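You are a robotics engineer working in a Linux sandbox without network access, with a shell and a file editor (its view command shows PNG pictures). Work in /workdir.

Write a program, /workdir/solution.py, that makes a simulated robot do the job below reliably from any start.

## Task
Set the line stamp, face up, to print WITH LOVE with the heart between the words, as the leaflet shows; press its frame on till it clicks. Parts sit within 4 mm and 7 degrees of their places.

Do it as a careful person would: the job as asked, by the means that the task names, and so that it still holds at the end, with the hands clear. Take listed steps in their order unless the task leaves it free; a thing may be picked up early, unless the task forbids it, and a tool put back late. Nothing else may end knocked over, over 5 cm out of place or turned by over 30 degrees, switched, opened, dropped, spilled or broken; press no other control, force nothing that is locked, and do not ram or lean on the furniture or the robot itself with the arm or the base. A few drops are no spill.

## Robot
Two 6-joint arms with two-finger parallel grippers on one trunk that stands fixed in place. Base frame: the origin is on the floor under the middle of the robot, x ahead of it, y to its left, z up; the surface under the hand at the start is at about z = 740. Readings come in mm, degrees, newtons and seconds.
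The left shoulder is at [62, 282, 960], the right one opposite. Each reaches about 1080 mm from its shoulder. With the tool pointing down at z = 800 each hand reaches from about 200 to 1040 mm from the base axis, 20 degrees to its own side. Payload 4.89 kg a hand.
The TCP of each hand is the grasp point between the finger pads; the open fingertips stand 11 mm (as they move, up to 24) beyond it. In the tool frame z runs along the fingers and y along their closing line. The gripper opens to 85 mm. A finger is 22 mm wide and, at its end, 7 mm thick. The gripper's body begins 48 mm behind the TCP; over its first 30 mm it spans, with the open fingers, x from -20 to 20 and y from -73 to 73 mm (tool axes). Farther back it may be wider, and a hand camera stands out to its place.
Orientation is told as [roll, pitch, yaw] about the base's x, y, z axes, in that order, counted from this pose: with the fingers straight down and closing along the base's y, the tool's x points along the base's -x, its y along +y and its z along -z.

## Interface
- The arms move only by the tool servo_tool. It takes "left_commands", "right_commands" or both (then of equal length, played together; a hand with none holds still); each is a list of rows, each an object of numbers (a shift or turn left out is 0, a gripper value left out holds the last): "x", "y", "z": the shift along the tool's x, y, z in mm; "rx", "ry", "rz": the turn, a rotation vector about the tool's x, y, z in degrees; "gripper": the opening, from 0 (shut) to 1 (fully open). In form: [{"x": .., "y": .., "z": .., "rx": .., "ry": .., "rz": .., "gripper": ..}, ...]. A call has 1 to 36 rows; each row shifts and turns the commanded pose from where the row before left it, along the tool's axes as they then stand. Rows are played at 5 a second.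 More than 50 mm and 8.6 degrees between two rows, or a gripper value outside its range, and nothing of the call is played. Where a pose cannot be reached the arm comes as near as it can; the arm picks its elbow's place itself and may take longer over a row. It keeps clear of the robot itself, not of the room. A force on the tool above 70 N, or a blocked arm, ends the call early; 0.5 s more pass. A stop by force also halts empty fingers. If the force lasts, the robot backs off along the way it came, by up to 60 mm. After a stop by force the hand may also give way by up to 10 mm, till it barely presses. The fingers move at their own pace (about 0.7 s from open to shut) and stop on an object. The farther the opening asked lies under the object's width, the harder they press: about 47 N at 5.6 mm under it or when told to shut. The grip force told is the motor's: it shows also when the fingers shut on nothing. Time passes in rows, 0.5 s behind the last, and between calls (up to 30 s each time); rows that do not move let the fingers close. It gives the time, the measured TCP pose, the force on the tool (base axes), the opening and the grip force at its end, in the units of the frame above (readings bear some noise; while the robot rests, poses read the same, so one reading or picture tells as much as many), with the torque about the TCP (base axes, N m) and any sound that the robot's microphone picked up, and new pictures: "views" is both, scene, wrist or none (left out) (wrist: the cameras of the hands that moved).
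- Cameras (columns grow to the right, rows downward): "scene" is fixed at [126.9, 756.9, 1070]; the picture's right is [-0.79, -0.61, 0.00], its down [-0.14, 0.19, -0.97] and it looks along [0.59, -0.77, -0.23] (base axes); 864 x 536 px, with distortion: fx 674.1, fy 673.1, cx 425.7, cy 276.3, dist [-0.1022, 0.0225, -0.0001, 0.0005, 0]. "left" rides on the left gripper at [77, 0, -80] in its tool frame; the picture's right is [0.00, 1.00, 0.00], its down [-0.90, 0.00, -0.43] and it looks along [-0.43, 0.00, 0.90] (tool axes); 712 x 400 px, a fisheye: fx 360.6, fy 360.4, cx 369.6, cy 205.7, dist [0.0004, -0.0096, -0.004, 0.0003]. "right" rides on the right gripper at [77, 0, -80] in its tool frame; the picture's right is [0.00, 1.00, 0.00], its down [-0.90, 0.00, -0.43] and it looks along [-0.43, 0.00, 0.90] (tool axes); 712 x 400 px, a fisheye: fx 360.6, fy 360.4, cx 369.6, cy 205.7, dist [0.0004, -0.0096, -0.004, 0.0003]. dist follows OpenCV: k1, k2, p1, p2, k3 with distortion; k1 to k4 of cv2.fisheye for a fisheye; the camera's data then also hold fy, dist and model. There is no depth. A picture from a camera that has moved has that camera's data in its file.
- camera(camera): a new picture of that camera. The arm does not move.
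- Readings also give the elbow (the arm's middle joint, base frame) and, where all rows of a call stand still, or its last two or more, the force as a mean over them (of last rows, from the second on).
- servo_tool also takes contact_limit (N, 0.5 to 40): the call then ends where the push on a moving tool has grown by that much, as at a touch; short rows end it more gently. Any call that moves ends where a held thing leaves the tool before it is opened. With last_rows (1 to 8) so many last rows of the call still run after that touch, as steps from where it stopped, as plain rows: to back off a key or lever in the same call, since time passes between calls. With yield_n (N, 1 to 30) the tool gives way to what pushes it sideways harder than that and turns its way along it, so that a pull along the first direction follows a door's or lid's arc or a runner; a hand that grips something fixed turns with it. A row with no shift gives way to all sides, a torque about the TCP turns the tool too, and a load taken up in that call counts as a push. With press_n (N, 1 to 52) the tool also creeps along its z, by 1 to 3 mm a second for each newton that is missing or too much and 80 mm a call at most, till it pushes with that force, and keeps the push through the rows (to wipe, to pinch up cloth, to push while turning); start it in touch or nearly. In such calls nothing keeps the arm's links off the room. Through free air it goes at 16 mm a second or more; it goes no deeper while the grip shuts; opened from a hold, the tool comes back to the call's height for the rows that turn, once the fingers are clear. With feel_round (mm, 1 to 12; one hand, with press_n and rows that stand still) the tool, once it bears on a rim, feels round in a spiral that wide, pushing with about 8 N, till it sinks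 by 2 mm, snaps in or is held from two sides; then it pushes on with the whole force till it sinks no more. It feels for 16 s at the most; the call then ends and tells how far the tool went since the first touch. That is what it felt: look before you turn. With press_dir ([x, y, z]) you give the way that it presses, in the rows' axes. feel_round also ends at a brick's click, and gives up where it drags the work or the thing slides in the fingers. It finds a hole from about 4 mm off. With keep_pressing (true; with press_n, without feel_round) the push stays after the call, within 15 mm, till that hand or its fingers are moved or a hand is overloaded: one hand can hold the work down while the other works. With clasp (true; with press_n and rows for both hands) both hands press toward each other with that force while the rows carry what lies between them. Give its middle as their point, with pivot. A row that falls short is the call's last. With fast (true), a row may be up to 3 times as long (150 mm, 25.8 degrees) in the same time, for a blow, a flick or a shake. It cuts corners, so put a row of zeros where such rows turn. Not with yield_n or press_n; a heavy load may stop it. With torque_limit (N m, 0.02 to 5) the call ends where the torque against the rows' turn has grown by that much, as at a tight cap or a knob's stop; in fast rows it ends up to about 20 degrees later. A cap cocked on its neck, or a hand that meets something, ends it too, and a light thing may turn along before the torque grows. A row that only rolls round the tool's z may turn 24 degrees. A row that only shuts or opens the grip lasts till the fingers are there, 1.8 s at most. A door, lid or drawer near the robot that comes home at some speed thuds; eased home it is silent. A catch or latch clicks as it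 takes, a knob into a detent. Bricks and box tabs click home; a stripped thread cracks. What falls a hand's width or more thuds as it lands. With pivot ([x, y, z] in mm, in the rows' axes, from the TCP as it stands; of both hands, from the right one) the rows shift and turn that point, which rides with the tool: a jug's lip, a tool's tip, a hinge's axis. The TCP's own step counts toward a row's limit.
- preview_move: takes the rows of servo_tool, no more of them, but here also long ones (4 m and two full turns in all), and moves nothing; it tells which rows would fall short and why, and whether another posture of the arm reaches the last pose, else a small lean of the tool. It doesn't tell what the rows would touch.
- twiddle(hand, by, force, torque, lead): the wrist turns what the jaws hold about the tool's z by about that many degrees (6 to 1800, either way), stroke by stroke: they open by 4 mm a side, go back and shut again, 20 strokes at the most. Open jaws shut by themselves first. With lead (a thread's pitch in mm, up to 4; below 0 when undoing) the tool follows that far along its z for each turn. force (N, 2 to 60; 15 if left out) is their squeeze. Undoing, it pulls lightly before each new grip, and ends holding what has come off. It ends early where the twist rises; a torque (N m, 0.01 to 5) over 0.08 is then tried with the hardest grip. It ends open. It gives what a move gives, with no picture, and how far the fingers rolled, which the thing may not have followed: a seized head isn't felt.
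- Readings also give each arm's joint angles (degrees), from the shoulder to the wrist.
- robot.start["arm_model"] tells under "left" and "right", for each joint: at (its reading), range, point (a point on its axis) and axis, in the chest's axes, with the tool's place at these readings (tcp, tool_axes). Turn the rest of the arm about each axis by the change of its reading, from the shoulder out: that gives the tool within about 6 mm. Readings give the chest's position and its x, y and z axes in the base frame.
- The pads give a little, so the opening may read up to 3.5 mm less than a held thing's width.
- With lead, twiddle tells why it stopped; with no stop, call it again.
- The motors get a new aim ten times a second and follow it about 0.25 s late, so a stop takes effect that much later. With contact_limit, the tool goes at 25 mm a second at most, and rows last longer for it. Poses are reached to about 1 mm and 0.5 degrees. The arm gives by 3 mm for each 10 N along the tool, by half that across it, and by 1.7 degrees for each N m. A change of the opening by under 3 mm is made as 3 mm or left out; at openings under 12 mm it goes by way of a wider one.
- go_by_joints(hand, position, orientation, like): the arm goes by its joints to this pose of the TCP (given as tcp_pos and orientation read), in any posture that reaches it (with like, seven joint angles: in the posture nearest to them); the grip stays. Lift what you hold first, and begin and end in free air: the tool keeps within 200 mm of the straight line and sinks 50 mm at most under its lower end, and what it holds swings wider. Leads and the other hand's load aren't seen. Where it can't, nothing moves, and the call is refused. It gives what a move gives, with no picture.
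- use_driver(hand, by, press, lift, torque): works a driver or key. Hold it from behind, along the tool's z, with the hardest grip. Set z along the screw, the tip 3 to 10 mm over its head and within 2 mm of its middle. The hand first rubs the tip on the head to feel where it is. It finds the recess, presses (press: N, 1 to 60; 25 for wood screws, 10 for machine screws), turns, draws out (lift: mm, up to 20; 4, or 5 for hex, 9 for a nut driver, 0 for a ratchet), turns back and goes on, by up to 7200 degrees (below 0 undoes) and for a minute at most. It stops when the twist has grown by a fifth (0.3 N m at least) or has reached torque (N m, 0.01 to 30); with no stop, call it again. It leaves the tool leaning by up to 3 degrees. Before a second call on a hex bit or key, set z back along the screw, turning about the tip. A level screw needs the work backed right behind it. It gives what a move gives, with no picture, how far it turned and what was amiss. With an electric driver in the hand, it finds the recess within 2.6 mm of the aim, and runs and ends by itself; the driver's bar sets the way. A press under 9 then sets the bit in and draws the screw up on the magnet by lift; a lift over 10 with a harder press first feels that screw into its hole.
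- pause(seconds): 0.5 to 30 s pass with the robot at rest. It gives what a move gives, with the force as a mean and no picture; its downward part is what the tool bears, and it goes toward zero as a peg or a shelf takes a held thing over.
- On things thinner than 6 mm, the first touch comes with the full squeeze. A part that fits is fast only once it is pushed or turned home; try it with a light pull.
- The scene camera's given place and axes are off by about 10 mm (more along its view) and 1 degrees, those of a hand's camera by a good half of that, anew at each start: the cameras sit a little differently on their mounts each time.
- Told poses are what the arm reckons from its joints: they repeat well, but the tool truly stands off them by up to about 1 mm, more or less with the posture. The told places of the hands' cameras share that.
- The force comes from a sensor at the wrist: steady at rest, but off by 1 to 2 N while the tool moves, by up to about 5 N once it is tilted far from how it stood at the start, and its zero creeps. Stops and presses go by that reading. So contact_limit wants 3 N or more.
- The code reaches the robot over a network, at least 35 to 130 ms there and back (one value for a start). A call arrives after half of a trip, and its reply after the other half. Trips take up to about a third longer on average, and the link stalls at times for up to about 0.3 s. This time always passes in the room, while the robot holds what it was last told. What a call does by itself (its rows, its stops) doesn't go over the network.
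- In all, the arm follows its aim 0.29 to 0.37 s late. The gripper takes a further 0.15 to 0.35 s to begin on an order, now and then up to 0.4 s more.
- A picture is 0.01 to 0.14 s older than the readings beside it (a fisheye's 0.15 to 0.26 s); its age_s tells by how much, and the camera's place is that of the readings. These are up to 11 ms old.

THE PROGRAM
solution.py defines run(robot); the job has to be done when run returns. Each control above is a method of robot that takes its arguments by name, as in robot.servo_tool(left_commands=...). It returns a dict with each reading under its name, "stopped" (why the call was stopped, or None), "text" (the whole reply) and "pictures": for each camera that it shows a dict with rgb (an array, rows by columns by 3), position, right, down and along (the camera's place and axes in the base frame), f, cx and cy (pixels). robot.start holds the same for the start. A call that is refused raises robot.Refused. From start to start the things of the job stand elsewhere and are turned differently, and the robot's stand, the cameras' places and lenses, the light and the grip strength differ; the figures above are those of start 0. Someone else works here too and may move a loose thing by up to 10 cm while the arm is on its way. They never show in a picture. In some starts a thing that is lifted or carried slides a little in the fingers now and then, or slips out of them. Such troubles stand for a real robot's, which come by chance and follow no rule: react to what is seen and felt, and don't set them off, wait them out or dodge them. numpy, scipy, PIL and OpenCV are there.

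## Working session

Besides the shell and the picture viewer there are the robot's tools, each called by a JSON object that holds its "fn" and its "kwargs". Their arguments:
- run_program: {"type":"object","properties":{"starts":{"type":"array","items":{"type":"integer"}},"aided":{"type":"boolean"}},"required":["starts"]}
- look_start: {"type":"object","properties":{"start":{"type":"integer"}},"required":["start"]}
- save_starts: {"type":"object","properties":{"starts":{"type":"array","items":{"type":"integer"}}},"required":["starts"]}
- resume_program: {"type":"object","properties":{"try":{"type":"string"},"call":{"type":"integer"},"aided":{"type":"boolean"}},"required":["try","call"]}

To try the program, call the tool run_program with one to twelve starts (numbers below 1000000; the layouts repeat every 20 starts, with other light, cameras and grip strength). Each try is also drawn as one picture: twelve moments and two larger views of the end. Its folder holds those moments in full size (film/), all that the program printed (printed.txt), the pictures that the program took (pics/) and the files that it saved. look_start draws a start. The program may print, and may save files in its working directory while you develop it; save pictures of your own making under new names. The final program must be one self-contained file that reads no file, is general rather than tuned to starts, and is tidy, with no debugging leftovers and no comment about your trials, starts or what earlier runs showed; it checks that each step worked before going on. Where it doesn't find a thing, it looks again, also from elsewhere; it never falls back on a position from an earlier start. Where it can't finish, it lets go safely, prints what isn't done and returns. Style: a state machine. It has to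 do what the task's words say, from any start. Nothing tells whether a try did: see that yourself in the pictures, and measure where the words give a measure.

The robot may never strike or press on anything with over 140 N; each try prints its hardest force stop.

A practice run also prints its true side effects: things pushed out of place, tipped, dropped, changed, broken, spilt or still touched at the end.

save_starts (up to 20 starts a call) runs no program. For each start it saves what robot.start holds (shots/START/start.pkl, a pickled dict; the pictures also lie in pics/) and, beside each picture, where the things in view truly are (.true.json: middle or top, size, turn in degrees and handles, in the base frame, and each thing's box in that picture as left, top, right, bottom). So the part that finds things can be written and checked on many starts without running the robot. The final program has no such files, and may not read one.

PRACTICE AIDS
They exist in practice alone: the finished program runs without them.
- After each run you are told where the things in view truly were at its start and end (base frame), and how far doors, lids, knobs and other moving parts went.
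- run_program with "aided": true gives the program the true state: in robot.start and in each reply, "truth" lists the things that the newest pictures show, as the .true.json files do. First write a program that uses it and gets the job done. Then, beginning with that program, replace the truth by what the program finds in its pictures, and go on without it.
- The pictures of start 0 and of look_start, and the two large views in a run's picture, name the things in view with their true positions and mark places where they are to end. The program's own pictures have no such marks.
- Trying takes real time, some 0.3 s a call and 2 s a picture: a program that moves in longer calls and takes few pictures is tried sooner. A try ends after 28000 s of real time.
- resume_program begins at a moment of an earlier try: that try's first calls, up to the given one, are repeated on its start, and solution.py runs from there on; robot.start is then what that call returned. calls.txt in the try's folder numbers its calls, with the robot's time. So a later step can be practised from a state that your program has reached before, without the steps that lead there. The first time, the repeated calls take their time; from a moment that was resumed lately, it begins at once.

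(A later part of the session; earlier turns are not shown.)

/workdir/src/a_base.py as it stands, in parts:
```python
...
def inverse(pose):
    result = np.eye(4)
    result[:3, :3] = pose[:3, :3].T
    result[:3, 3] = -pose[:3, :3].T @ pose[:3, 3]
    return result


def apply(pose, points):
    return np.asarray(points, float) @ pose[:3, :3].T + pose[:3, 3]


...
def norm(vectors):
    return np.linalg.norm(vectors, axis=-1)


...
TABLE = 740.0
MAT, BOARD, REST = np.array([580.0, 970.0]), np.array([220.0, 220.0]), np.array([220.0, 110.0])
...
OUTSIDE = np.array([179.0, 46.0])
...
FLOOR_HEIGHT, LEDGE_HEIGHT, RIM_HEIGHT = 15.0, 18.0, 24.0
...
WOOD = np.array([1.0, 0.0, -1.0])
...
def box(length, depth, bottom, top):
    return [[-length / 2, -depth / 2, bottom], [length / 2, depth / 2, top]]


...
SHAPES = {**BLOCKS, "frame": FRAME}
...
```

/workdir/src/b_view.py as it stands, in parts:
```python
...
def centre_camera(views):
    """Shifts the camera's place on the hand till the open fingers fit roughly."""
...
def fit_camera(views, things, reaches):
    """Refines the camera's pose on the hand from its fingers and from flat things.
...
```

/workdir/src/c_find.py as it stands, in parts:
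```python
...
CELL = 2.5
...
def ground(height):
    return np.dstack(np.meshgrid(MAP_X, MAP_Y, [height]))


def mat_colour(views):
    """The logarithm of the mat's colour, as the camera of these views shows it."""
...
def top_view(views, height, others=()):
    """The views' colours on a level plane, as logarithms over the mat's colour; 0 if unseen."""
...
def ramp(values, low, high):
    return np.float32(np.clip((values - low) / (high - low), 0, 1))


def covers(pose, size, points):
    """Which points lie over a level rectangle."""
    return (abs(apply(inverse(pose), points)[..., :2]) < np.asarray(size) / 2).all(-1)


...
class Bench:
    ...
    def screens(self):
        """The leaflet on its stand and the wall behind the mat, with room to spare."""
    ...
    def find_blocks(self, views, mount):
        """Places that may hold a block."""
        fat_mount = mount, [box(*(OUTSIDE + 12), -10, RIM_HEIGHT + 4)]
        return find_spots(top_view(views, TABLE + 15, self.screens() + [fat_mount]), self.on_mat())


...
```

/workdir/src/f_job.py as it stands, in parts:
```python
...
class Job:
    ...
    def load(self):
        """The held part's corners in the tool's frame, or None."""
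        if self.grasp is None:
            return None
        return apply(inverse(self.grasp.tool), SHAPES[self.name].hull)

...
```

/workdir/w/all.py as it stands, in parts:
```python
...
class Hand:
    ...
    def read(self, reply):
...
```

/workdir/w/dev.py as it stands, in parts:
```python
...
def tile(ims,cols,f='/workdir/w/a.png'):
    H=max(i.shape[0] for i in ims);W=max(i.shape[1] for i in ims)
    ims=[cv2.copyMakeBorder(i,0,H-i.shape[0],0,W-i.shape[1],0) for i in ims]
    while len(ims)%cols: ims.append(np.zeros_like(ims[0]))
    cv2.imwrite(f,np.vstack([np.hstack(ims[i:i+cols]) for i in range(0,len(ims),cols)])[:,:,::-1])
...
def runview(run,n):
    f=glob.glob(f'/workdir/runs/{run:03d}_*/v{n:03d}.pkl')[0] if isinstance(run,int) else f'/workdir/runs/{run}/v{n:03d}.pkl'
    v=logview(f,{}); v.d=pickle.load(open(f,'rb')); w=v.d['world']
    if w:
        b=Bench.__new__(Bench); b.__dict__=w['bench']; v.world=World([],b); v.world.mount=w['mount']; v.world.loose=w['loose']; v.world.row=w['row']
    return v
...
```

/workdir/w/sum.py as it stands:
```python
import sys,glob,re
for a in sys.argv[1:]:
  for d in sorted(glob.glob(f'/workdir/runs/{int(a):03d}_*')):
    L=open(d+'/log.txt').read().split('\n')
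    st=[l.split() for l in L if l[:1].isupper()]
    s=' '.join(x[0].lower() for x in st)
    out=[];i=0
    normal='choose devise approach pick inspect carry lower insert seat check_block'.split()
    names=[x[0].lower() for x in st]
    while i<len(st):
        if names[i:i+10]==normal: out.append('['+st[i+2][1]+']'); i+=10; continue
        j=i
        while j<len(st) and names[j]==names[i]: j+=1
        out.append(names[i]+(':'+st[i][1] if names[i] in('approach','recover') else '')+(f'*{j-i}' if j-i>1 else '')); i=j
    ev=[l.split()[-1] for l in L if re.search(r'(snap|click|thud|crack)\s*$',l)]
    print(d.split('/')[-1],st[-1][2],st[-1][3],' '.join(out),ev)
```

{"fn": "run_program", "kwargs": {"starts": [24,25,26,27,28,29,30,31], "aided": true}}

```text
start 24: the program ran to its end; ended at 502 s after 349 calls; force stops 0; side effects: none; picture: runs/031_start24/film.png
truly, at the start (base frame, mm): stamp mount middle [702.0, 107.0, 752.0], turned 32.0 degrees; letter w type block middle [695.0, 298.0, 758.0], turned -8.0 degrees; letter i type block middle [723.0, 212.0, 752.0], turned -179.0 degrees; letter t type block middle [800.0, 348.0, 758.0], turned -92.0 degrees; letter h type block middle [558.0, 450.0, 752.0], turned -124.0 degrees; heart type block middle [597.0, 492.0, 752.0], turned 102.0 degrees; letter l type block middle [743.0, 318.0, 758.0], turned 77.0 degrees; letter o type block middle [827.0, 401.0, 758.0], turned -127.0 degrees; letter v type block middle [573.0, 275.0, 752.0], turned -92.0 degrees; letter e type block middle [665.0, 369.0, 758.0], turned -14.0 degrees; stamp frame middle [668.0, -230.0, 757.0], turned -108.0 degrees; type board middle [722.0, 369.0, 743.0], turned -82.0 degrees; frame rest middle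 [668.0, -230.0, 746.0], turned -108.0 degrees; line stamp leaflet middle [924.0, -3.0, 873.0], turned -87.0 degrees
truly, at the end (base frame, mm): stamp mount middle [709.0, 111.0, 752.0], turned 31.0 degrees; letter w type block middle [766.0, 146.0, 767.0], turned 31.0 degrees; letter i type block middle [751.0, 137.0, 767.0], turned -149.0 degrees; letter t type block middle [739.0, 130.0, 767.0], turned 31.0 degrees; letter h type block middle [724.0, 121.0, 767.0], turned -149.0 degrees; heart type block middle [708.0, 111.0, 767.0], turned 31.0 degrees; letter l type block middle [693.0, 103.0, 767.0], turned 31.0 degrees; letter o type block middle [679.0, 94.0, 767.0], turned -149.0 degrees; letter v type block middle [664.0, 85.0, 767.0], turned 31.0 degrees; letter e type block middle [650.0, 76.0, 767.0], turned 31.0 degrees; stamp frame middle [709.0, 111.0, 763.0], turned 31.0 degrees; front panel middle [633.0, -658.0, 779.0], turned 90.0 degrees; end wall middle [725.0, -627.0, 783.0], turned -90.0 degrees; pen divider middle [725.0, -671.0, 779.0], turned -90.0 degrees; panel rack middle [688.0, -737.0, 746.0], turned -90.0 degrees
The stamp is set and its frame has clicked on.

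start 25: the program ran to its end; ended at 547 s after 352 calls; force stops 0; side effects: none; picture: runs/031_start25/film.png
truly, at the start (base frame, mm): stamp mount middle [659.0, -118.0, 752.0], turned 89.0 degrees; letter w type block middle [597.0, 133.0, 758.0], turned 2.0 degrees; letter i type block middle [752.0, 275.0, 758.0], turned 11.0 degrees; letter t type block middle [832.0, 338.0, 752.0], turned -144.0 degrees; letter h type block middle [497.0, 286.0, 752.0], turned 136.0 degrees; heart type block middle [491.0, 337.0, 752.0], turned -93.0 degrees; letter l type block middle [609.0, 176.0, 758.0], turned -180.0 degrees; letter o type block middle [741.0, 5.0, 752.0], turned 71.0 degrees; letter v type block middle [628.0, 36.0, 752.0], turned 98.0 degrees; letter e type block middle [689.0, 232.0, 758.0], turned -76.0 degrees; stamp frame middle [593.0, -388.0, 757.0], turned -104.0 degrees; frame rest middle [593.0, -388.0, 746.0], turned -104.0 degrees; line stamp leaflet middle [874.0, -114.0, 873.0], turned -92.0 degrees; type board middle [645.0, 197.0, 743.0], turned -90.0 degrees
truly, at the end (base frame, mm): stamp mount middle [661.0, -109.0, 752.0], turned 88.0 degrees; letter w type block middle [663.0, -43.0, 767.0], turned 88.0 degrees; letter i type block middle [662.0, -60.0, 767.0], turned 88.0 degrees; letter t type block middle [662.0, -74.0, 767.0], turned 88.0 degrees; letter h type block middle [661.0, -91.0, 767.0], turned -92.0 degrees; heart type block middle [661.0, -110.0, 767.0], turned 88.0 degrees; letter l type block middle [660.0, -127.0, 767.0], turned 88.0 degrees; letter o type block middle [660.0, -143.0, 767.0], turned 88.0 degrees; letter v type block middle [660.0, -161.0, 767.0], turned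 88.0 degrees; letter e type block middle [659.0, -178.0, 767.0], turned 88.0 degrees; stamp frame middle [661.0, -109.0, 763.0], turned -92.0 degrees; front panel middle [583.0, -808.0, 779.0], turned 90.0 degrees; end wall middle [675.0, -777.0, 783.0], turned -90.0 degrees; frame rest middle [593.0, -388.0, 746.0], turned -104.0 degrees; pen divider middle [675.0, -821.0, 779.0], turned -90.0 degrees; panel rack middle [638.0, -887.0, 746.0], turned -90.0 degrees
The stamp is set and its frame has clicked on.

start 26: the program ran to its end; ended at 594 s after 375 calls; force stops 0; side effects: none; picture: runs/031_start26/film.png
truly, at the start (base frame, mm): stamp mount middle [612.0, -4.0, 752.0], turned 170.0 degrees; letter w type block middle [644.0, 279.0, 758.0], turned -62.0 degrees; letter i type block middle [534.0, 71.0, 752.0], turned 155.0 degrees; letter t type block middle [662.0, 133.0, 752.0], turned 33.0 degrees; letter h type block middle [756.0, 484.0, 752.0], turned 164.0 degrees; heart type block middle [877.0, 412.0, 752.0], turned -136.0 degrees; letter l type block middle [595.0, 279.0, 758.0], turned 90.0 degrees; letter o type block middle [489.0, 496.0, 752.0], turned 147.0 degrees; letter v type block middle [601.0, 490.0, 752.0], turned -94.0 degrees; letter e type block middle [604.0, 392.0, 758.0], turned 165.0 degrees; stamp frame middle [549.0, -219.0, 757.0], turned -89.0 degrees; frame rest middle [549.0, -219.0, 746.0], turned -89.0 degrees; type board middle [595.0, 347.0, 743.0], turned -90.0 degrees; line stamp leaflet middle [842.0, -14.0, 873.0], turned -92.0 degrees
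truly, at the end (base frame, mm): stamp mount middle [623.0, -6.0, 752.0], turned 170.0 degrees; letter w type block middle [688.0, -18.0, 767.0], turned -10.0 degrees; letter i type block middle [672.0, -14.0, 767.0], turned 170.0 degrees; letter t type block middle [658.0, -12.0, 767.0], turned -10.0 degrees; letter h type block middle [641.0, -9.0, 767.0], turned 170.0 degrees; heart type block middle [622.0, -6.0, 767.0], turned -10.0 degrees; letter l type block middle [606.0, -3.0, 767.0], turned -10.0 degrees; letter o type block middle [589.0, 0.0, 767.0], turned 170.0 degrees; letter v type block middle [572.0, 3.0, 767.0], turned -10.0 degrees; letter e type block middle [555.0, 5.0, 767.0], turned -10.0 degrees; stamp frame middle [623.0, -6.0, 763.0], turned -10.0 degrees; front panel middle [533.0, -658.0, 779.0], turned 90.0 degrees; end wall middle [625.0, -627.0, 783.0], turned -90.0 degrees; panel rack middle [588.0, -737.0, 746.0], turned -90.0 degrees; type board middle [595.0, 347.0, 743.0], turned -90.0 degrees
The stamp is set and its frame has clicked on.

start 27: the program ran to its end; ended at 2203 s after 1068 calls; force stops 0; side effects: none; picture: runs/031_start27/film.png
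truly, at the start (base frame, mm): stamp mount middle [800.0, -170.0, 752.0], turned 70.0 degrees; letter w type block middle [692.0, 236.0, 758.0], turned 93.0 degrees; letter i type block middle [706.0, -45.0, 752.0], turned -161.0 degrees; letter t type block middle [647.0, 296.0, 758.0], turned -45.0 degrees; letter h type block middle [820.0, -1.0, 752.0], turned 131.0 degrees; heart type block middle [743.0, 51.0, 752.0], turned 26.0 degrees; letter l type block middle [793.0, 171.0, 758.0], turned 115.0 degrees; letter o type block middle [681.0, -161.0, 752.0], turned -136.0 degrees; letter v type block middle [681.0, 339.0, 752.0], turned 108.0 degrees; letter e type block middle [775.0, 252.0, 758.0], turned 18.0 degrees; stamp frame middle [738.0, -426.0, 757.0], turned -70.0 degrees; frame rest middle [738.0, -426.0, 746.0], turned -70.0 degrees; type board middle [745.0, 197.0, 743.0], turned -90.0 degrees
truly, at the end (base frame, mm): stamp mount middle [801.0, -165.0, 752.0], turned 70.0 degrees; letter w type block middle [824.0, -103.0, 767.0], turned 70.0 degrees; letter i type block middle [818.0, -119.0, 767.0], turned -110.0 degrees; letter t type block middle [813.0, -132.0, 767.0], turned 70.0 degrees; letter h type block middle [807.0, -148.0, 767.0], turned -110.0 degrees; heart type block middle [800.0, -166.0, 767.0], turned 70.0 degrees; letter l type block middle [662.0, -175.0, 747.0], turned -129.0 degrees; letter o type block middle [682.0, -160.0, 752.0], turned -142.0 degrees; letter v type block middle [681.0, 339.0, 752.0], turned 108.0 degrees; letter e type block middle [775.0, 252.0, 758.0], turned 18.0 degrees; stamp frame middle [738.0, -426.0, 757.0], turned -70.0 degrees; front panel middle [683.0, -808.0, 779.0], turned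 90.0 degrees; frame rest middle [738.0, -426.0, 746.0], turned -70.0 degrees
Not done (finding all parts: no success in 16 tries). Still to be set: L, O, V, E, frame.

start 28: the program ran to its end; ended at 552 s after 358 calls; force stops 0; side effects: none; picture: runs/031_start28/film.png
truly, at the start (base frame, mm): stamp mount middle [619.0, -179.0, 752.0], turned -72.0 degrees; letter w type block middle [647.0, 103.0, 758.0], turned 80.0 degrees; letter i type block middle [503.0, -58.0, 752.0], turned -30.0 degrees; letter t type block middle [539.0, -251.0, 752.0], turned 165.0 degrees; letter h type block middle [445.0, 216.0, 752.0], turned -168.0 degrees; heart type block middle [842.0, 109.0, 752.0], turned 87.0 degrees; letter l type block middle [610.0, 168.0, 758.0], turned -144.0 degrees; letter o type block middle [675.0, -56.0, 752.0], turned -12.0 degrees; letter v type block middle [602.0, 316.0, 752.0], turned 140.0 degrees; letter e type block middle [655.0, 160.0, 758.0], turned 117.0 degrees; stamp frame middle [639.0, -437.0, 757.0], turned -116.0 degrees; type board middle [595.0, 147.0, 743.0], turned -90.0 degrees; frame rest middle [639.0, -437.0, 746.0], turned -116.0 degrees; line stamp leaflet middle [864.0, -147.0, 873.0], turned -90.0 degrees
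truly, at the end (base frame, mm): stamp mount middle [620.0, -185.0, 752.0], turned -72.0 degrees; letter w type block middle [641.0, -248.0, 767.0], turned -72.0 degrees; letter i type block middle [636.0, -232.0, 767.0], turned -72.0 degrees; letter t type block middle [631.0, -219.0, 767.0], turned -72.0 degrees; letter h type block middle [626.0, -202.0, 767.0], turned 108.0 degrees; heart type block middle [620.0, -184.0, 767.0], turned -72.0 degrees; letter l type block middle [615.0, -168.0, 767.0], turned -72.0 degrees; letter o type block middle [610.0, -152.0, 767.0], turned -72.0 degrees; letter v type block middle [604.0, -135.0, 767.0], turned -72.0 degrees; letter e type block middle [599.0, -119.0, 767.0], turned -72.0 degrees; stamp frame middle [620.0, -185.0, 763.0], turned 108.0 degrees; front panel middle [533.0, -858.0, 779.0], turned 90.0 degrees; end wall middle [625.0, -827.0, 783.0], turned -90.0 degrees; frame rest middle [639.0, -437.0, 746.0], turned -116.0 degrees; pen divider middle [625.0, -871.0, 779.0], turned -90.0 degrees
The stamp is set and its frame has clicked on.

start 29: the program ran to its end; ended at 626 s after 409 calls; force stops 0; side effects: none; picture: runs/031_start29/film.png
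truly, at the start (base frame, mm): stamp mount middle [772.0, -18.0, 752.0], turned -90.0 degrees; letter w type block middle [745.0, 247.0, 758.0], turned -90.0 degrees; letter i type block middle [606.0, 227.0, 752.0], turned -55.0 degrees; letter t type block middle [662.0, 16.0, 752.0], turned -84.0 degrees; letter h type block middle [691.0, 70.0, 752.0], turned -20.0 degrees; heart type block middle [923.0, 336.0, 752.0], turned 158.0 degrees; letter l type block middle [745.0, 179.0, 758.0], turned 90.0 degrees; letter o type block middle [970.0, 179.0, 752.0], turned -86.0 degrees; letter v type block middle [595.0, 113.0, 752.0], turned -44.0 degrees; letter e type block middle [745.0, 315.0, 758.0], turned -90.0 degrees; stamp frame middle [704.0, -335.0, 757.0], turned -79.0 degrees; type board middle [745.0, 247.0, 743.0], turned -90.0 degrees; frame rest middle [704.0, -335.0, 746.0], turned -79.0 degrees; line stamp leaflet middle [973.0, -120.0, 873.0], turned -94.0 degrees
truly, at the end (base frame, mm): stamp mount middle [773.0, -10.0, 752.0], turned -91.0 degrees; letter w type block middle [774.0, 56.0, 767.0], turned 89.0 degrees; letter i type block middle [774.0, 39.0, 767.0], turned 89.0 degrees; letter t type block middle [773.0, 25.0, 767.0], turned 89.0 degrees; letter h type block middle [773.0, 8.0, 767.0], turned 89.0 degrees; heart type block middle [773.0, -11.0, 767.0], turned 89.0 degrees; letter l type block middle [772.0, -28.0, 767.0], turned 89.0 degrees; letter o type block middle [772.0, -45.0, 767.0], turned -91.0 degrees; letter v type block middle [772.0, -63.0, 767.0], turned 89.0 degrees; letter e type block middle [771.0, -79.0, 767.0], turned 90.0 degrees; stamp frame middle [773.0, -10.0, 763.0], turned 89.0 degrees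; front panel middle [683.0, -758.0, 779.0], turned 90.0 degrees; end wall middle [775.0, -727.0, 783.0], turned -90.0 degrees
The stamp is set and its frame has clicked on.

start 30: the program ran to its end; ended at 671 s after 420 calls; force stops 0; side effects: none; picture: runs/031_start30/film.png
truly, at the start (base frame, mm): stamp mount middle [719.0, -150.0, 752.0], turned 88.0 degrees; letter w type block middle [739.0, 249.0, 758.0], turned -160.0 degrees; letter i type block middle [859.0, 139.0, 752.0], turned -29.0 degrees; letter t type block middle [614.0, 8.0, 752.0], turned -126.0 degrees; letter h type block middle [807.0, 322.0, 749.0], turned 23.0 degrees; heart type block middle [797.0, -31.0, 752.0], turned 3.0 degrees; letter l type block middle [676.0, 226.0, 758.0], turned -29.0 degrees; letter o type block middle [597.0, -86.0, 752.0], turned 64.0 degrees; letter v type block middle [710.0, 51.0, 752.0], turned -88.0 degrees; letter e type block middle [649.0, 152.0, 758.0], turned -177.0 degrees; stamp frame middle [724.0, -409.0, 757.0], turned -101.0 degrees; type board middle [687.0, 205.0, 743.0], turned -85.0 degrees; frame rest middle [724.0, -409.0, 746.0], turned -101.0 degrees; line stamp leaflet middle [928.0, -110.0, 873.0], turned -89.0 degrees
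truly, at the end (base frame, mm): stamp mount middle [718.0, -145.0, 752.0], turned 87.0 degrees; letter w type block middle [722.0, -79.0, 767.0], turned 86.0 degrees; letter i type block middle [720.0, -96.0, 767.0], turned 86.0 degrees; letter t type block middle [720.0, -110.0, 767.0], turned 86.0 degrees; letter h type block middle [719.0, -127.0, 767.0], turned -94.0 degrees; heart type block middle [717.0, -146.0, 767.0], turned 86.0 degrees; letter l type block middle [717.0, -163.0, 767.0], turned 86.0 degrees; letter o type block middle [715.0, -179.0, 767.0], turned 86.0 degrees; letter v type block middle [714.0, -197.0, 767.0], turned 86.0 degrees; letter e type block middle [713.0, -215.0, 767.0], turned 87.0 degrees; stamp frame middle [718.0, -145.0, 763.0], turned -94.0 degrees; front panel middle [633.0, -808.0, 779.0], turned 90.0 degrees; end wall middle [725.0, -777.0, 783.0], turned -90.0 degrees; pen divider middle [725.0, -821.0, 779.0], turned -90.0 degrees; frame rest middle [724.0, -409.0, 746.0], turned -101.0 degrees
The stamp is set and its frame has clicked on.

start 31: the program ran to its end; ended at 549 s after 350 calls; force stops 0; side effects: none; picture: runs/031_start31/film.png
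truly, at the start (base frame, mm): stamp mount middle [604.0, -48.0, 752.0], turned 123.0 degrees; letter w type block middle [646.0, 235.0, 758.0], turned -115.0 degrees; letter i type block middle [786.0, 197.0, 752.0], turned 114.0 degrees; letter t type block middle [440.0, 27.0, 752.0], turned -51.0 degrees; letter h type block middle [563.0, 388.0, 752.0], turned 53.0 degrees; heart type block middle [499.0, -109.0, 752.0], turned 149.0 degrees; letter l type block middle [543.0, 233.0, 758.0], turned 73.0 degrees; letter o type block middle [512.0, 92.0, 752.0], turned 127.0 degrees; letter v type block middle [824.0, 242.0, 752.0], turned -116.0 degrees; letter e type block middle [611.0, 298.0, 758.0], turned 124.0 degrees; stamp frame middle [562.0, -378.0, 757.0], turned -94.0 degrees; line stamp leaflet middle [812.0, -96.0, 873.0], turned -90.0 degrees; frame rest middle [562.0, -378.0, 746.0], turned -94.0 degrees; type board middle [595.0, 247.0, 743.0], turned -90.0 degrees
truly, at the end (base frame, mm): stamp mount middle [609.0, -54.0, 752.0], turned 124.0 degrees; letter w type block middle [645.0, -109.0, 767.0], turned -56.0 degrees; letter i type block middle [636.0, -95.0, 767.0], turned 124.0 degrees; letter t type block middle [628.0, -83.0, 767.0], turned -56.0 degrees; letter h type block middle [619.0, -69.0, 767.0], turned -56.0 degrees; heart type block middle [609.0, -53.0, 767.0], turned -56.0 degrees; letter l type block middle [599.0, -39.0, 767.0], turned -56.0 degrees; letter o type block middle [590.0, -26.0, 767.0], turned -56.0 degrees; letter v type block middle [580.0, -11.0, 767.0], turned -57.0 degrees; letter e type block middle [571.0, 4.0, 767.0], turned -56.0 degrees; stamp frame middle [609.0, -54.0, 763.0], turned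 -57.0 degrees; front panel middle [533.0, -758.0, 779.0], turned 90.0 degrees; end wall middle [625.0, -727.0, 783.0], turned -90.0 degrees; pen divider middle [625.0, -771.0, 779.0], turned -90.0 degrees; frame rest middle [562.0, -378.0, 746.0], turned -94.0 degrees; panel rack middle [588.0, -837.0, 746.0], turned -90.0 degrees
The stamp is set and its frame has clicked on.
```

```bash
cd /workdir && python w/sum.py 31 | sed 's/choose check_row devise approach:frame pick inspect carry lower fit_frame press finish wind_up/F/' | cut -c1-520; n=$(grep -n "^RECOVER" runs/031_start27/log.txt | head -1 | cut -d: -f1); sed -n "$((n-2)),$((n+110))p" runs/031_start27/log.txt | grep -vE "^   mv" | cut -c1-200 | awk '!/^   view/ || 1' | grep -v "^IDENTIFY" | head -60
```

```text
031_start24 t=497 cpu=57 survey identify*10 puzzle choose devise approach:W identify*2 puzzle*2 [W] [I] [T] [H] [heart] [L] [O] [V] [E] F ['snap']
031_start25 t=542 cpu=59 survey identify*10 puzzle [W] [I] [T] [H] [heart] [L] [O] [V] [E] F ['snap']
031_start26 t=588 cpu=66 survey identify*10 puzzle [W] [I] [T] [H] [heart] [L] choose devise approach:O identify*2 puzzle*2 choose survey identify*2 puzzle [O] [V] [E] F ['snap']
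031_start27 t=2195 cpu=730 survey identify*10 puzzle choose devise approach:W pick inspect put_down identify*2 puzzle [W] [I] choose devise approach:T pick inspect put_down identify*2 puzzle choose devise approach:T pick inspect carry inspect carry lower insert seat check_block [H] [heart] choose devise approach:L pick inspect put_down recover:L identify*2 puzzle*2 choose survey identify*2 puzzle*2 choose devise approach:L identify*2 puzzle*2 choose survey identify*2 puzzle*2 identify*2 puzzle*2 identify*2 puzzle*2
031_start28 t=547 cpu=60 survey identify*10 puzzle [W] [I] [T] [H] choose devise approach:heart pick inspect put_down identify*2 puzzle [heart] choose devise approach:L pick inspect carry inspect carry lower insert seat check_block [O] [V] [E] F ['snap']
031_start29 t=621 cpu=60 survey identify*10 puzzle [W] choose devise approach:I pick inspect carry inspect carry lower insert seat check_block [T] [H] [heart] [L] choose devise approach:O pick inspect put_down identify*2 puzzle [O] [V] [E] choose check_row devise approach:frame pick inspect recover:frame identify puzzle choose survey identify puzzle F ['snap']
031_start30 t=666 cpu=83 survey identify*10 puzzle*2 [W] choose devise approach:I pick inspect put_down identify*2 puzzle [I] [T] choose devise approach:H pick inspect put_down identify*2 puzzle [H] choose devise approach:heart identify*2 puzzle*2 choose survey identify*2 puzzle [heart] [L] [O] [V] [E] F ['snap']
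031_start31 t=545 cpu=51 survey identify*10 puzzle [W] [I] [T] [H] [heart] [L] [O] [V] [E] F ['snap']
PUT_DOWN L t=374 cpu=49
RECOVER L t=379 cpu=50
   view 53 left
   read [] 
PUZZLE L t=384 cpu=50
   read [('L', 0.05, 120), ('L', 0.05, 140), ('L', 0.05, 120), ('L', 0.05, 120), ('L', 0.05, 140)] [ 559.6 -241.7  758.1  179.2  119.8]
PUZZLE L t=384 cpu=53
CHOOSE L t=384 cpu=53
SURVEY L t=384 cpu=53
   view 54 left
   view 55 left
   view 56 left
   view 57 left
   view 58 right
   view 59 right
   view 60 right
   view 61 right
   fit frame 0.78/2010 [ 737.  -426.7  753.   109.9    0. ] moved [ 0.95  0.17 -0.   -0.    0.   -1.05]
   fit frame 0.79/1966 [ 737.4 -426.7  752.4  110.     1.5] moved [-0.17 -0.34 -0.58 -1.55  0.07  0.02]
   fit mount 0.70/3313 [ 800.2 -165.5  740.    69.8    0. ] moved [ 0.5  -2.7   0.    0.   -0.    0.82]
   view 62 right
   read [('E', 0.3, 4), ('L', 0.25, 0), ('V', 0.24, 0), ('V', 0.24, 0), ('O', 0.23, 0)] [537.4 375.5 749.3  -0.    3.8]
PUZZLE L t=426 cpu=59
   read [('L', 0.49, 128), ('L', 0.45, 135), ('L', 0.44, 135)] [537.  379.8 763.2  -0.1 128.5]
   view 63 right
   read [('L', 0.4, 126), ('L', 0.4, 126), ('L', 0.37, 127), ('L', 0.36, 123), ('L', 0.36, 123)] [533.8 352.3 759.3  93.5 126.4]
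PUZZLE L t=436 cpu=69
CHOOSE L t=436 cpu=69
DEVISE L t=436 cpu=69
APPROACH L t=436 cpu=69
   view 64 left
   fit L 0.33/75 [532.3 352.1 755.2 107.1 123.4] moved [-3.27 -2.17  1.87 -6.77  0.58 -9.69]
   view 65 left
   read [('V', 0.3, 9), ('V', 0.3, 9), ('L', 0.25, 9), ('L', 0.25, 8), ('O', 0.24, 8)] [527.  353.  745.  -90.3   8.5]
PUZZLE L t=458 cpu=70
   read [('L', 0.61, 164), ('L', 0.59, 101), ('L', 0.55, 101), ('L', 0.52, 153), ('L', 0.51, 163)] [538.3 366.4 762.9   0.  163.9]
   view 66 left
   read [('L', 0.32, 101), ('L', 0.3, 101), ('L', 0.29, 101), ('L', 0.28, 101), ('L', 0.23, 107)] [536.2 384.8 754.2   9.1 101.4]
PUZZLE L t=469 cpu=80
CHOOSE L t=469 cpu=80
SURVEY L t=469 cpu=80
   view 67 left
   view 68 left
   view 69 left
   view 70 left
   view 71 right
   view 72 right
   view 73 right
   view 74 right
   fit frame 0.78/2144 [ 737.2 -427.2  753.   109.9    0. ] moved [ 0.43  0.2   0.   -0.    0.   -1.06]
   fit frame 0.77/2098 [ 737.3 -427.1  753.2  109.9    1.2] moved [ 0.03 -0.15  0.18 -1.18  0.12 -0.02]
   fit mount 0.69/3414 [ 800.2 -165.9  740.    69.9    0. ] moved [ 0.15 -2.79  0.    0.   -0.    0.86]
   view 75 right
   read [('L', 0.41, 5), ('O', 0.19, 0)] [536.1 380.5 749.8  89.5   5.5]
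PUZZLE L t=515 cpu=86
   read [('L', 0.48, 86), ('L', 0.43, 93), ('L', 0.39, 87), ('L', 0.37, 83), ('L', 0.37, 80)] [569.3 374.7 749.4 -35.5  86.2]
   view 76 right
   read [('L', 0.28, 180), ('L', 0.28, 180), ('L', 0.27, 164), ('L', 0.27, 164), ('L', 0.24, 103)] [558.7 379.9 763.8  89.9 180. ]
PUZZLE L t=523 cpu=95
   view 77 right
```

```bash
cd /workdir && for s in 27 28 29 30; do grep -B7 "^PUT_DOWN" runs/031_start$s/log.txt | grep -E "fit|PUT" | cut -c1-130; done; grep -B3 -m1 "^RECOVER" runs/031_start27/log.txt | head -1 | cut -c1-100;  grep -B1 -m1 "^RECOVER" runs/031_start27/log.txt | cut -c1-200; cat > w/t44.py <<'E'
exec(open('w/dev.py').read())
run='031_start27'; ims=[]
for n0 in (54,67):
    vs=[runview(run,n) for n in range(n0,n0+8)]; w=vs[-1].world
    print(w.bench.find_blocks(vs,w.mount).round()[:,:2].tolist(), {k:apply(p,SHAPES[k].middle).round()[:2].tolist() for k,p in w.loose.items()}, w.bench.mat[:2,3])
    col=top_view(vs,TABLE+15,w.bench.screens()); a=np.clip(np.exp(col)*130,0,255).astype(np.uint8)
    r=int((-170+680)/CELL); c=int((670-350)/CELL); ims.append(cv2.resize(a[r-30:r+30,c-30:c+30],None,fx=5,fy=5,interpolation=0))
    r=int((375+680)/CELL); c=int((537-350)/CELL); ims.append(cv2.resize(a[r-30:r+30,c-30:c+30],None,fx=5,fy=5,interpolation=0))
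tile(ims,4)
E
python w/t44.py
```

```text
   fit W 0.61/153 [692.8 237.2 788.   93.    0.3] moved [ 0.   -0.07  0.68 -0.    0.    0.  ]
PUT_DOWN W t=109 cpu=29
   fit T 0.68/110 [647.5 295.9 789.1 -44.4   0.1] moved [ 0.    0.14  1.05  0.   -0.   -0.  ]
PUT_DOWN T t=219 cpu=37
   fit L 0.74/109 [793.  171.8 788.2 115.2   0. ] moved [-0.   -0.07  0.57 -0.    0.   -0.  ]
PUT_DOWN L t=374 cpu=49
   fit heart 0.62/106 [842.6 109.1 788.2  86.4   0.5] moved [0.32 0.06 1.19 0.   0.   0.  ]
PUT_DOWN heart t=274 cpu=44
   fit O 0.58/155 [971.2 179.2 788.1  94.2   0.1] moved [0.01 0.12 0.44 0.   0.   0.  ]
PUT_DOWN O t=359 cpu=41
   fit I 0.85/104 [859.3 138.5 786.7 -29.4   0.1] moved [ 0.01 -0.17 -0.61 -0.    0.   -0.  ]
PUT_DOWN I t=178 cpu=43
   fit H 0.70/71 [ 796.   316.9  796.7 -128.7   90. ] moved [ 0.1   0.18 -0.06  0.   -0.   -0.  ]
PUT_DOWN H t=290 cpu=49
   fit L 0.74/109 [793.  171.8 788.2 115.2   0. ] moved [-0.   -0.07  0.57 -0.    0.   -0.  ]
   mv l 23 [ 595.8 -207.   814.1] err [ 0.75  0.29 -3.57  0.   -0.2   0.1 ] op 13.7 sq 0 F [-0.8  0.5  0.7]  stopped in row 23 (left hand): the held thing left the tool; the comma 
RECOVER L t=379 cpu=50
[[778.0, 252.0], [680.0, 338.0], [680.0, -160.0], [540.0, 368.0], [1032.0, 105.0], [1065.0, 105.0], [542.0, 245.0]] {'frame': [737.0, -427.0], 'E': [774.0, 252.0], 'O': [680.0, -161.0], 'V': [681.0, 340.0]} [830.  -97.5]
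[[778.0, 252.0], [680.0, -162.0], [680.0, 340.0], [540.0, 365.0]] {'frame': [737.0, -427.0], 'E': [774.0, 252.0], 'O': [680.0, -161.0], 'V': [681.0, 340.0]} [830.  -97.5]
```

```bash
cd /workdir && cat > w/t45.py <<'E'
exec(open('w/dev.py').read())
import os
F='w/spotcache.pkl'
if not os.path.exists(F):
    C=[]
    for d in sorted(glob.glob('runs/027_*')+glob.glob('runs/031_*')+glob.glob('runs/023_*')+glob.glob('runs/020_*')):
        run=d.split('/')[1]; w=runview(run,9).world; H={}
        cams={}
        for f in sorted(glob.glob(d+'/v*.pkl'))[8:]:
            x=pickle.load(open(f,'rb')); cams[x['name']]=(x['camera'],x['mat'])
        vs=[runview(run,n) for n in range(1,9)]
        for nm in('left','right'):
            own=[v for v in vs if v.hand.name==nm]
            for v in own: v.hand=own[0].hand
            if nm in cams: own[0].hand.camera,own[0].hand.mat_colour=cams[nm]
            else: centre_camera(own); fit_camera(own,[],(4,3,2,2)); own[0].hand.mat_colour=mat_colour(own)
        fat=w.mount,[box(*(OUTSIDE+12),-10,RIM_HEIGHT+4)]
        T=np.array([t['centre'] for k,t in vs[-1].d['truth'].items() if 'type block' in k])
        C.append((run,np.float32(top_view(vs,TABLE+15,w.bench.screens()+[fat])),w.bench.mat,T))
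    pickle.dump(C,open(F,'wb'))
C=pickle.load(open(F,'rb'))
def spots(colours,mat,mode):
    where=covers(mat,MAT-16,ground(TABLE))
    warmth = ramp(colours @ WOOD, -0.2, 0.8)
    if mode: warmth=np.where(covers(mat,MAT-mode,ground(TABLE)),warmth,np.float32(0.2))
    fine, wide = (cv2.GaussianBlur(warmth, (0, 0), radius / CELL) for radius in (6, 16))
    so = (fine - wide) * where
    peaks = (so == cv2.dilate(so, np.ones((11, 11)))) & (so > 0.07)
    return ground(TABLE + 15)[peaks],so[peaks]
for mode in (0,16,30,40):
    tv=[];fv=[];miss=0
    for run,col,mat,T in C:
        P,S=spots(col,mat,mode); D=norm(P[:,None,:2]-T[:,:2])
        miss+=(D.min(0)>13).sum(); tv+=list(S[D.min(1)<13]); fv+=[(round(float(s),2),apply(inverse(mat),p)[:2].round().tolist()) for s,p in zip(S[D.min(1)>=13],P[D.min(1)>=13])]
    print(mode,'missed',miss,'true min',np.sort(tv)[:4],'false',len(fv),sorted(fv)[::-1][:7])
print('nearest to edge',min((MAT/2-abs(apply(inverse(mat),T)[:,:2])).min() for _,_,mat,T in C))
E
python w/t45.py; grep -E " 38[0-5]\." runs/031_start27/calls.txt
```

```text
0 missed 0 true min [0.21 0.21 0.22 0.22] false 60 [(0.16, [-282.0, 470.0]), (0.15, [261.0, 190.0]), (0.15, [260.0, 292.0]), (0.15, [248.0, -270.0]), (0.13, [270.0, -232.0]), (0.13, [270.0, -280.0]), (0.12, [260.0, 208.0])]
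16 missed 0 true min [0.21 0.21 0.22 0.22] false 56 [(0.16, [-279.0, 467.0]), (0.15, [261.0, 190.0]), (0.15, [260.0, 292.0]), (0.15, [248.0, -270.0]), (0.13, [270.0, -232.0]), (0.13, [270.0, -280.0]), (0.13, [-277.0, 435.0])]
30 missed 0 true min [0.2  0.21 0.21 0.22] false 45 [(0.15, [261.0, 190.0]), (0.15, [260.0, 292.0]), (0.15, [248.0, -270.0]), (0.12, [265.0, -282.0]), (0.12, [260.0, 208.0]), (0.12, [258.0, -262.0]), (0.12, [192.0, 290.0])]
40 missed 0 true min [0.15 0.18 0.21 0.21] false 44 [(0.15, [258.0, 292.0]), (0.15, [258.0, 191.0]), (0.15, [248.0, -270.0]), (0.12, [258.0, 208.0]), (0.12, [258.0, -268.0]), (0.12, [255.0, -265.0]), (0.12, [192.0, 290.0])]
nearest to edge 16.5
248 380.6 s servo_tool
249 381.9 s servo_tool
250 383.2 s servo_tool
251 384.0 s servo_tool
252 384.0 s camera
```

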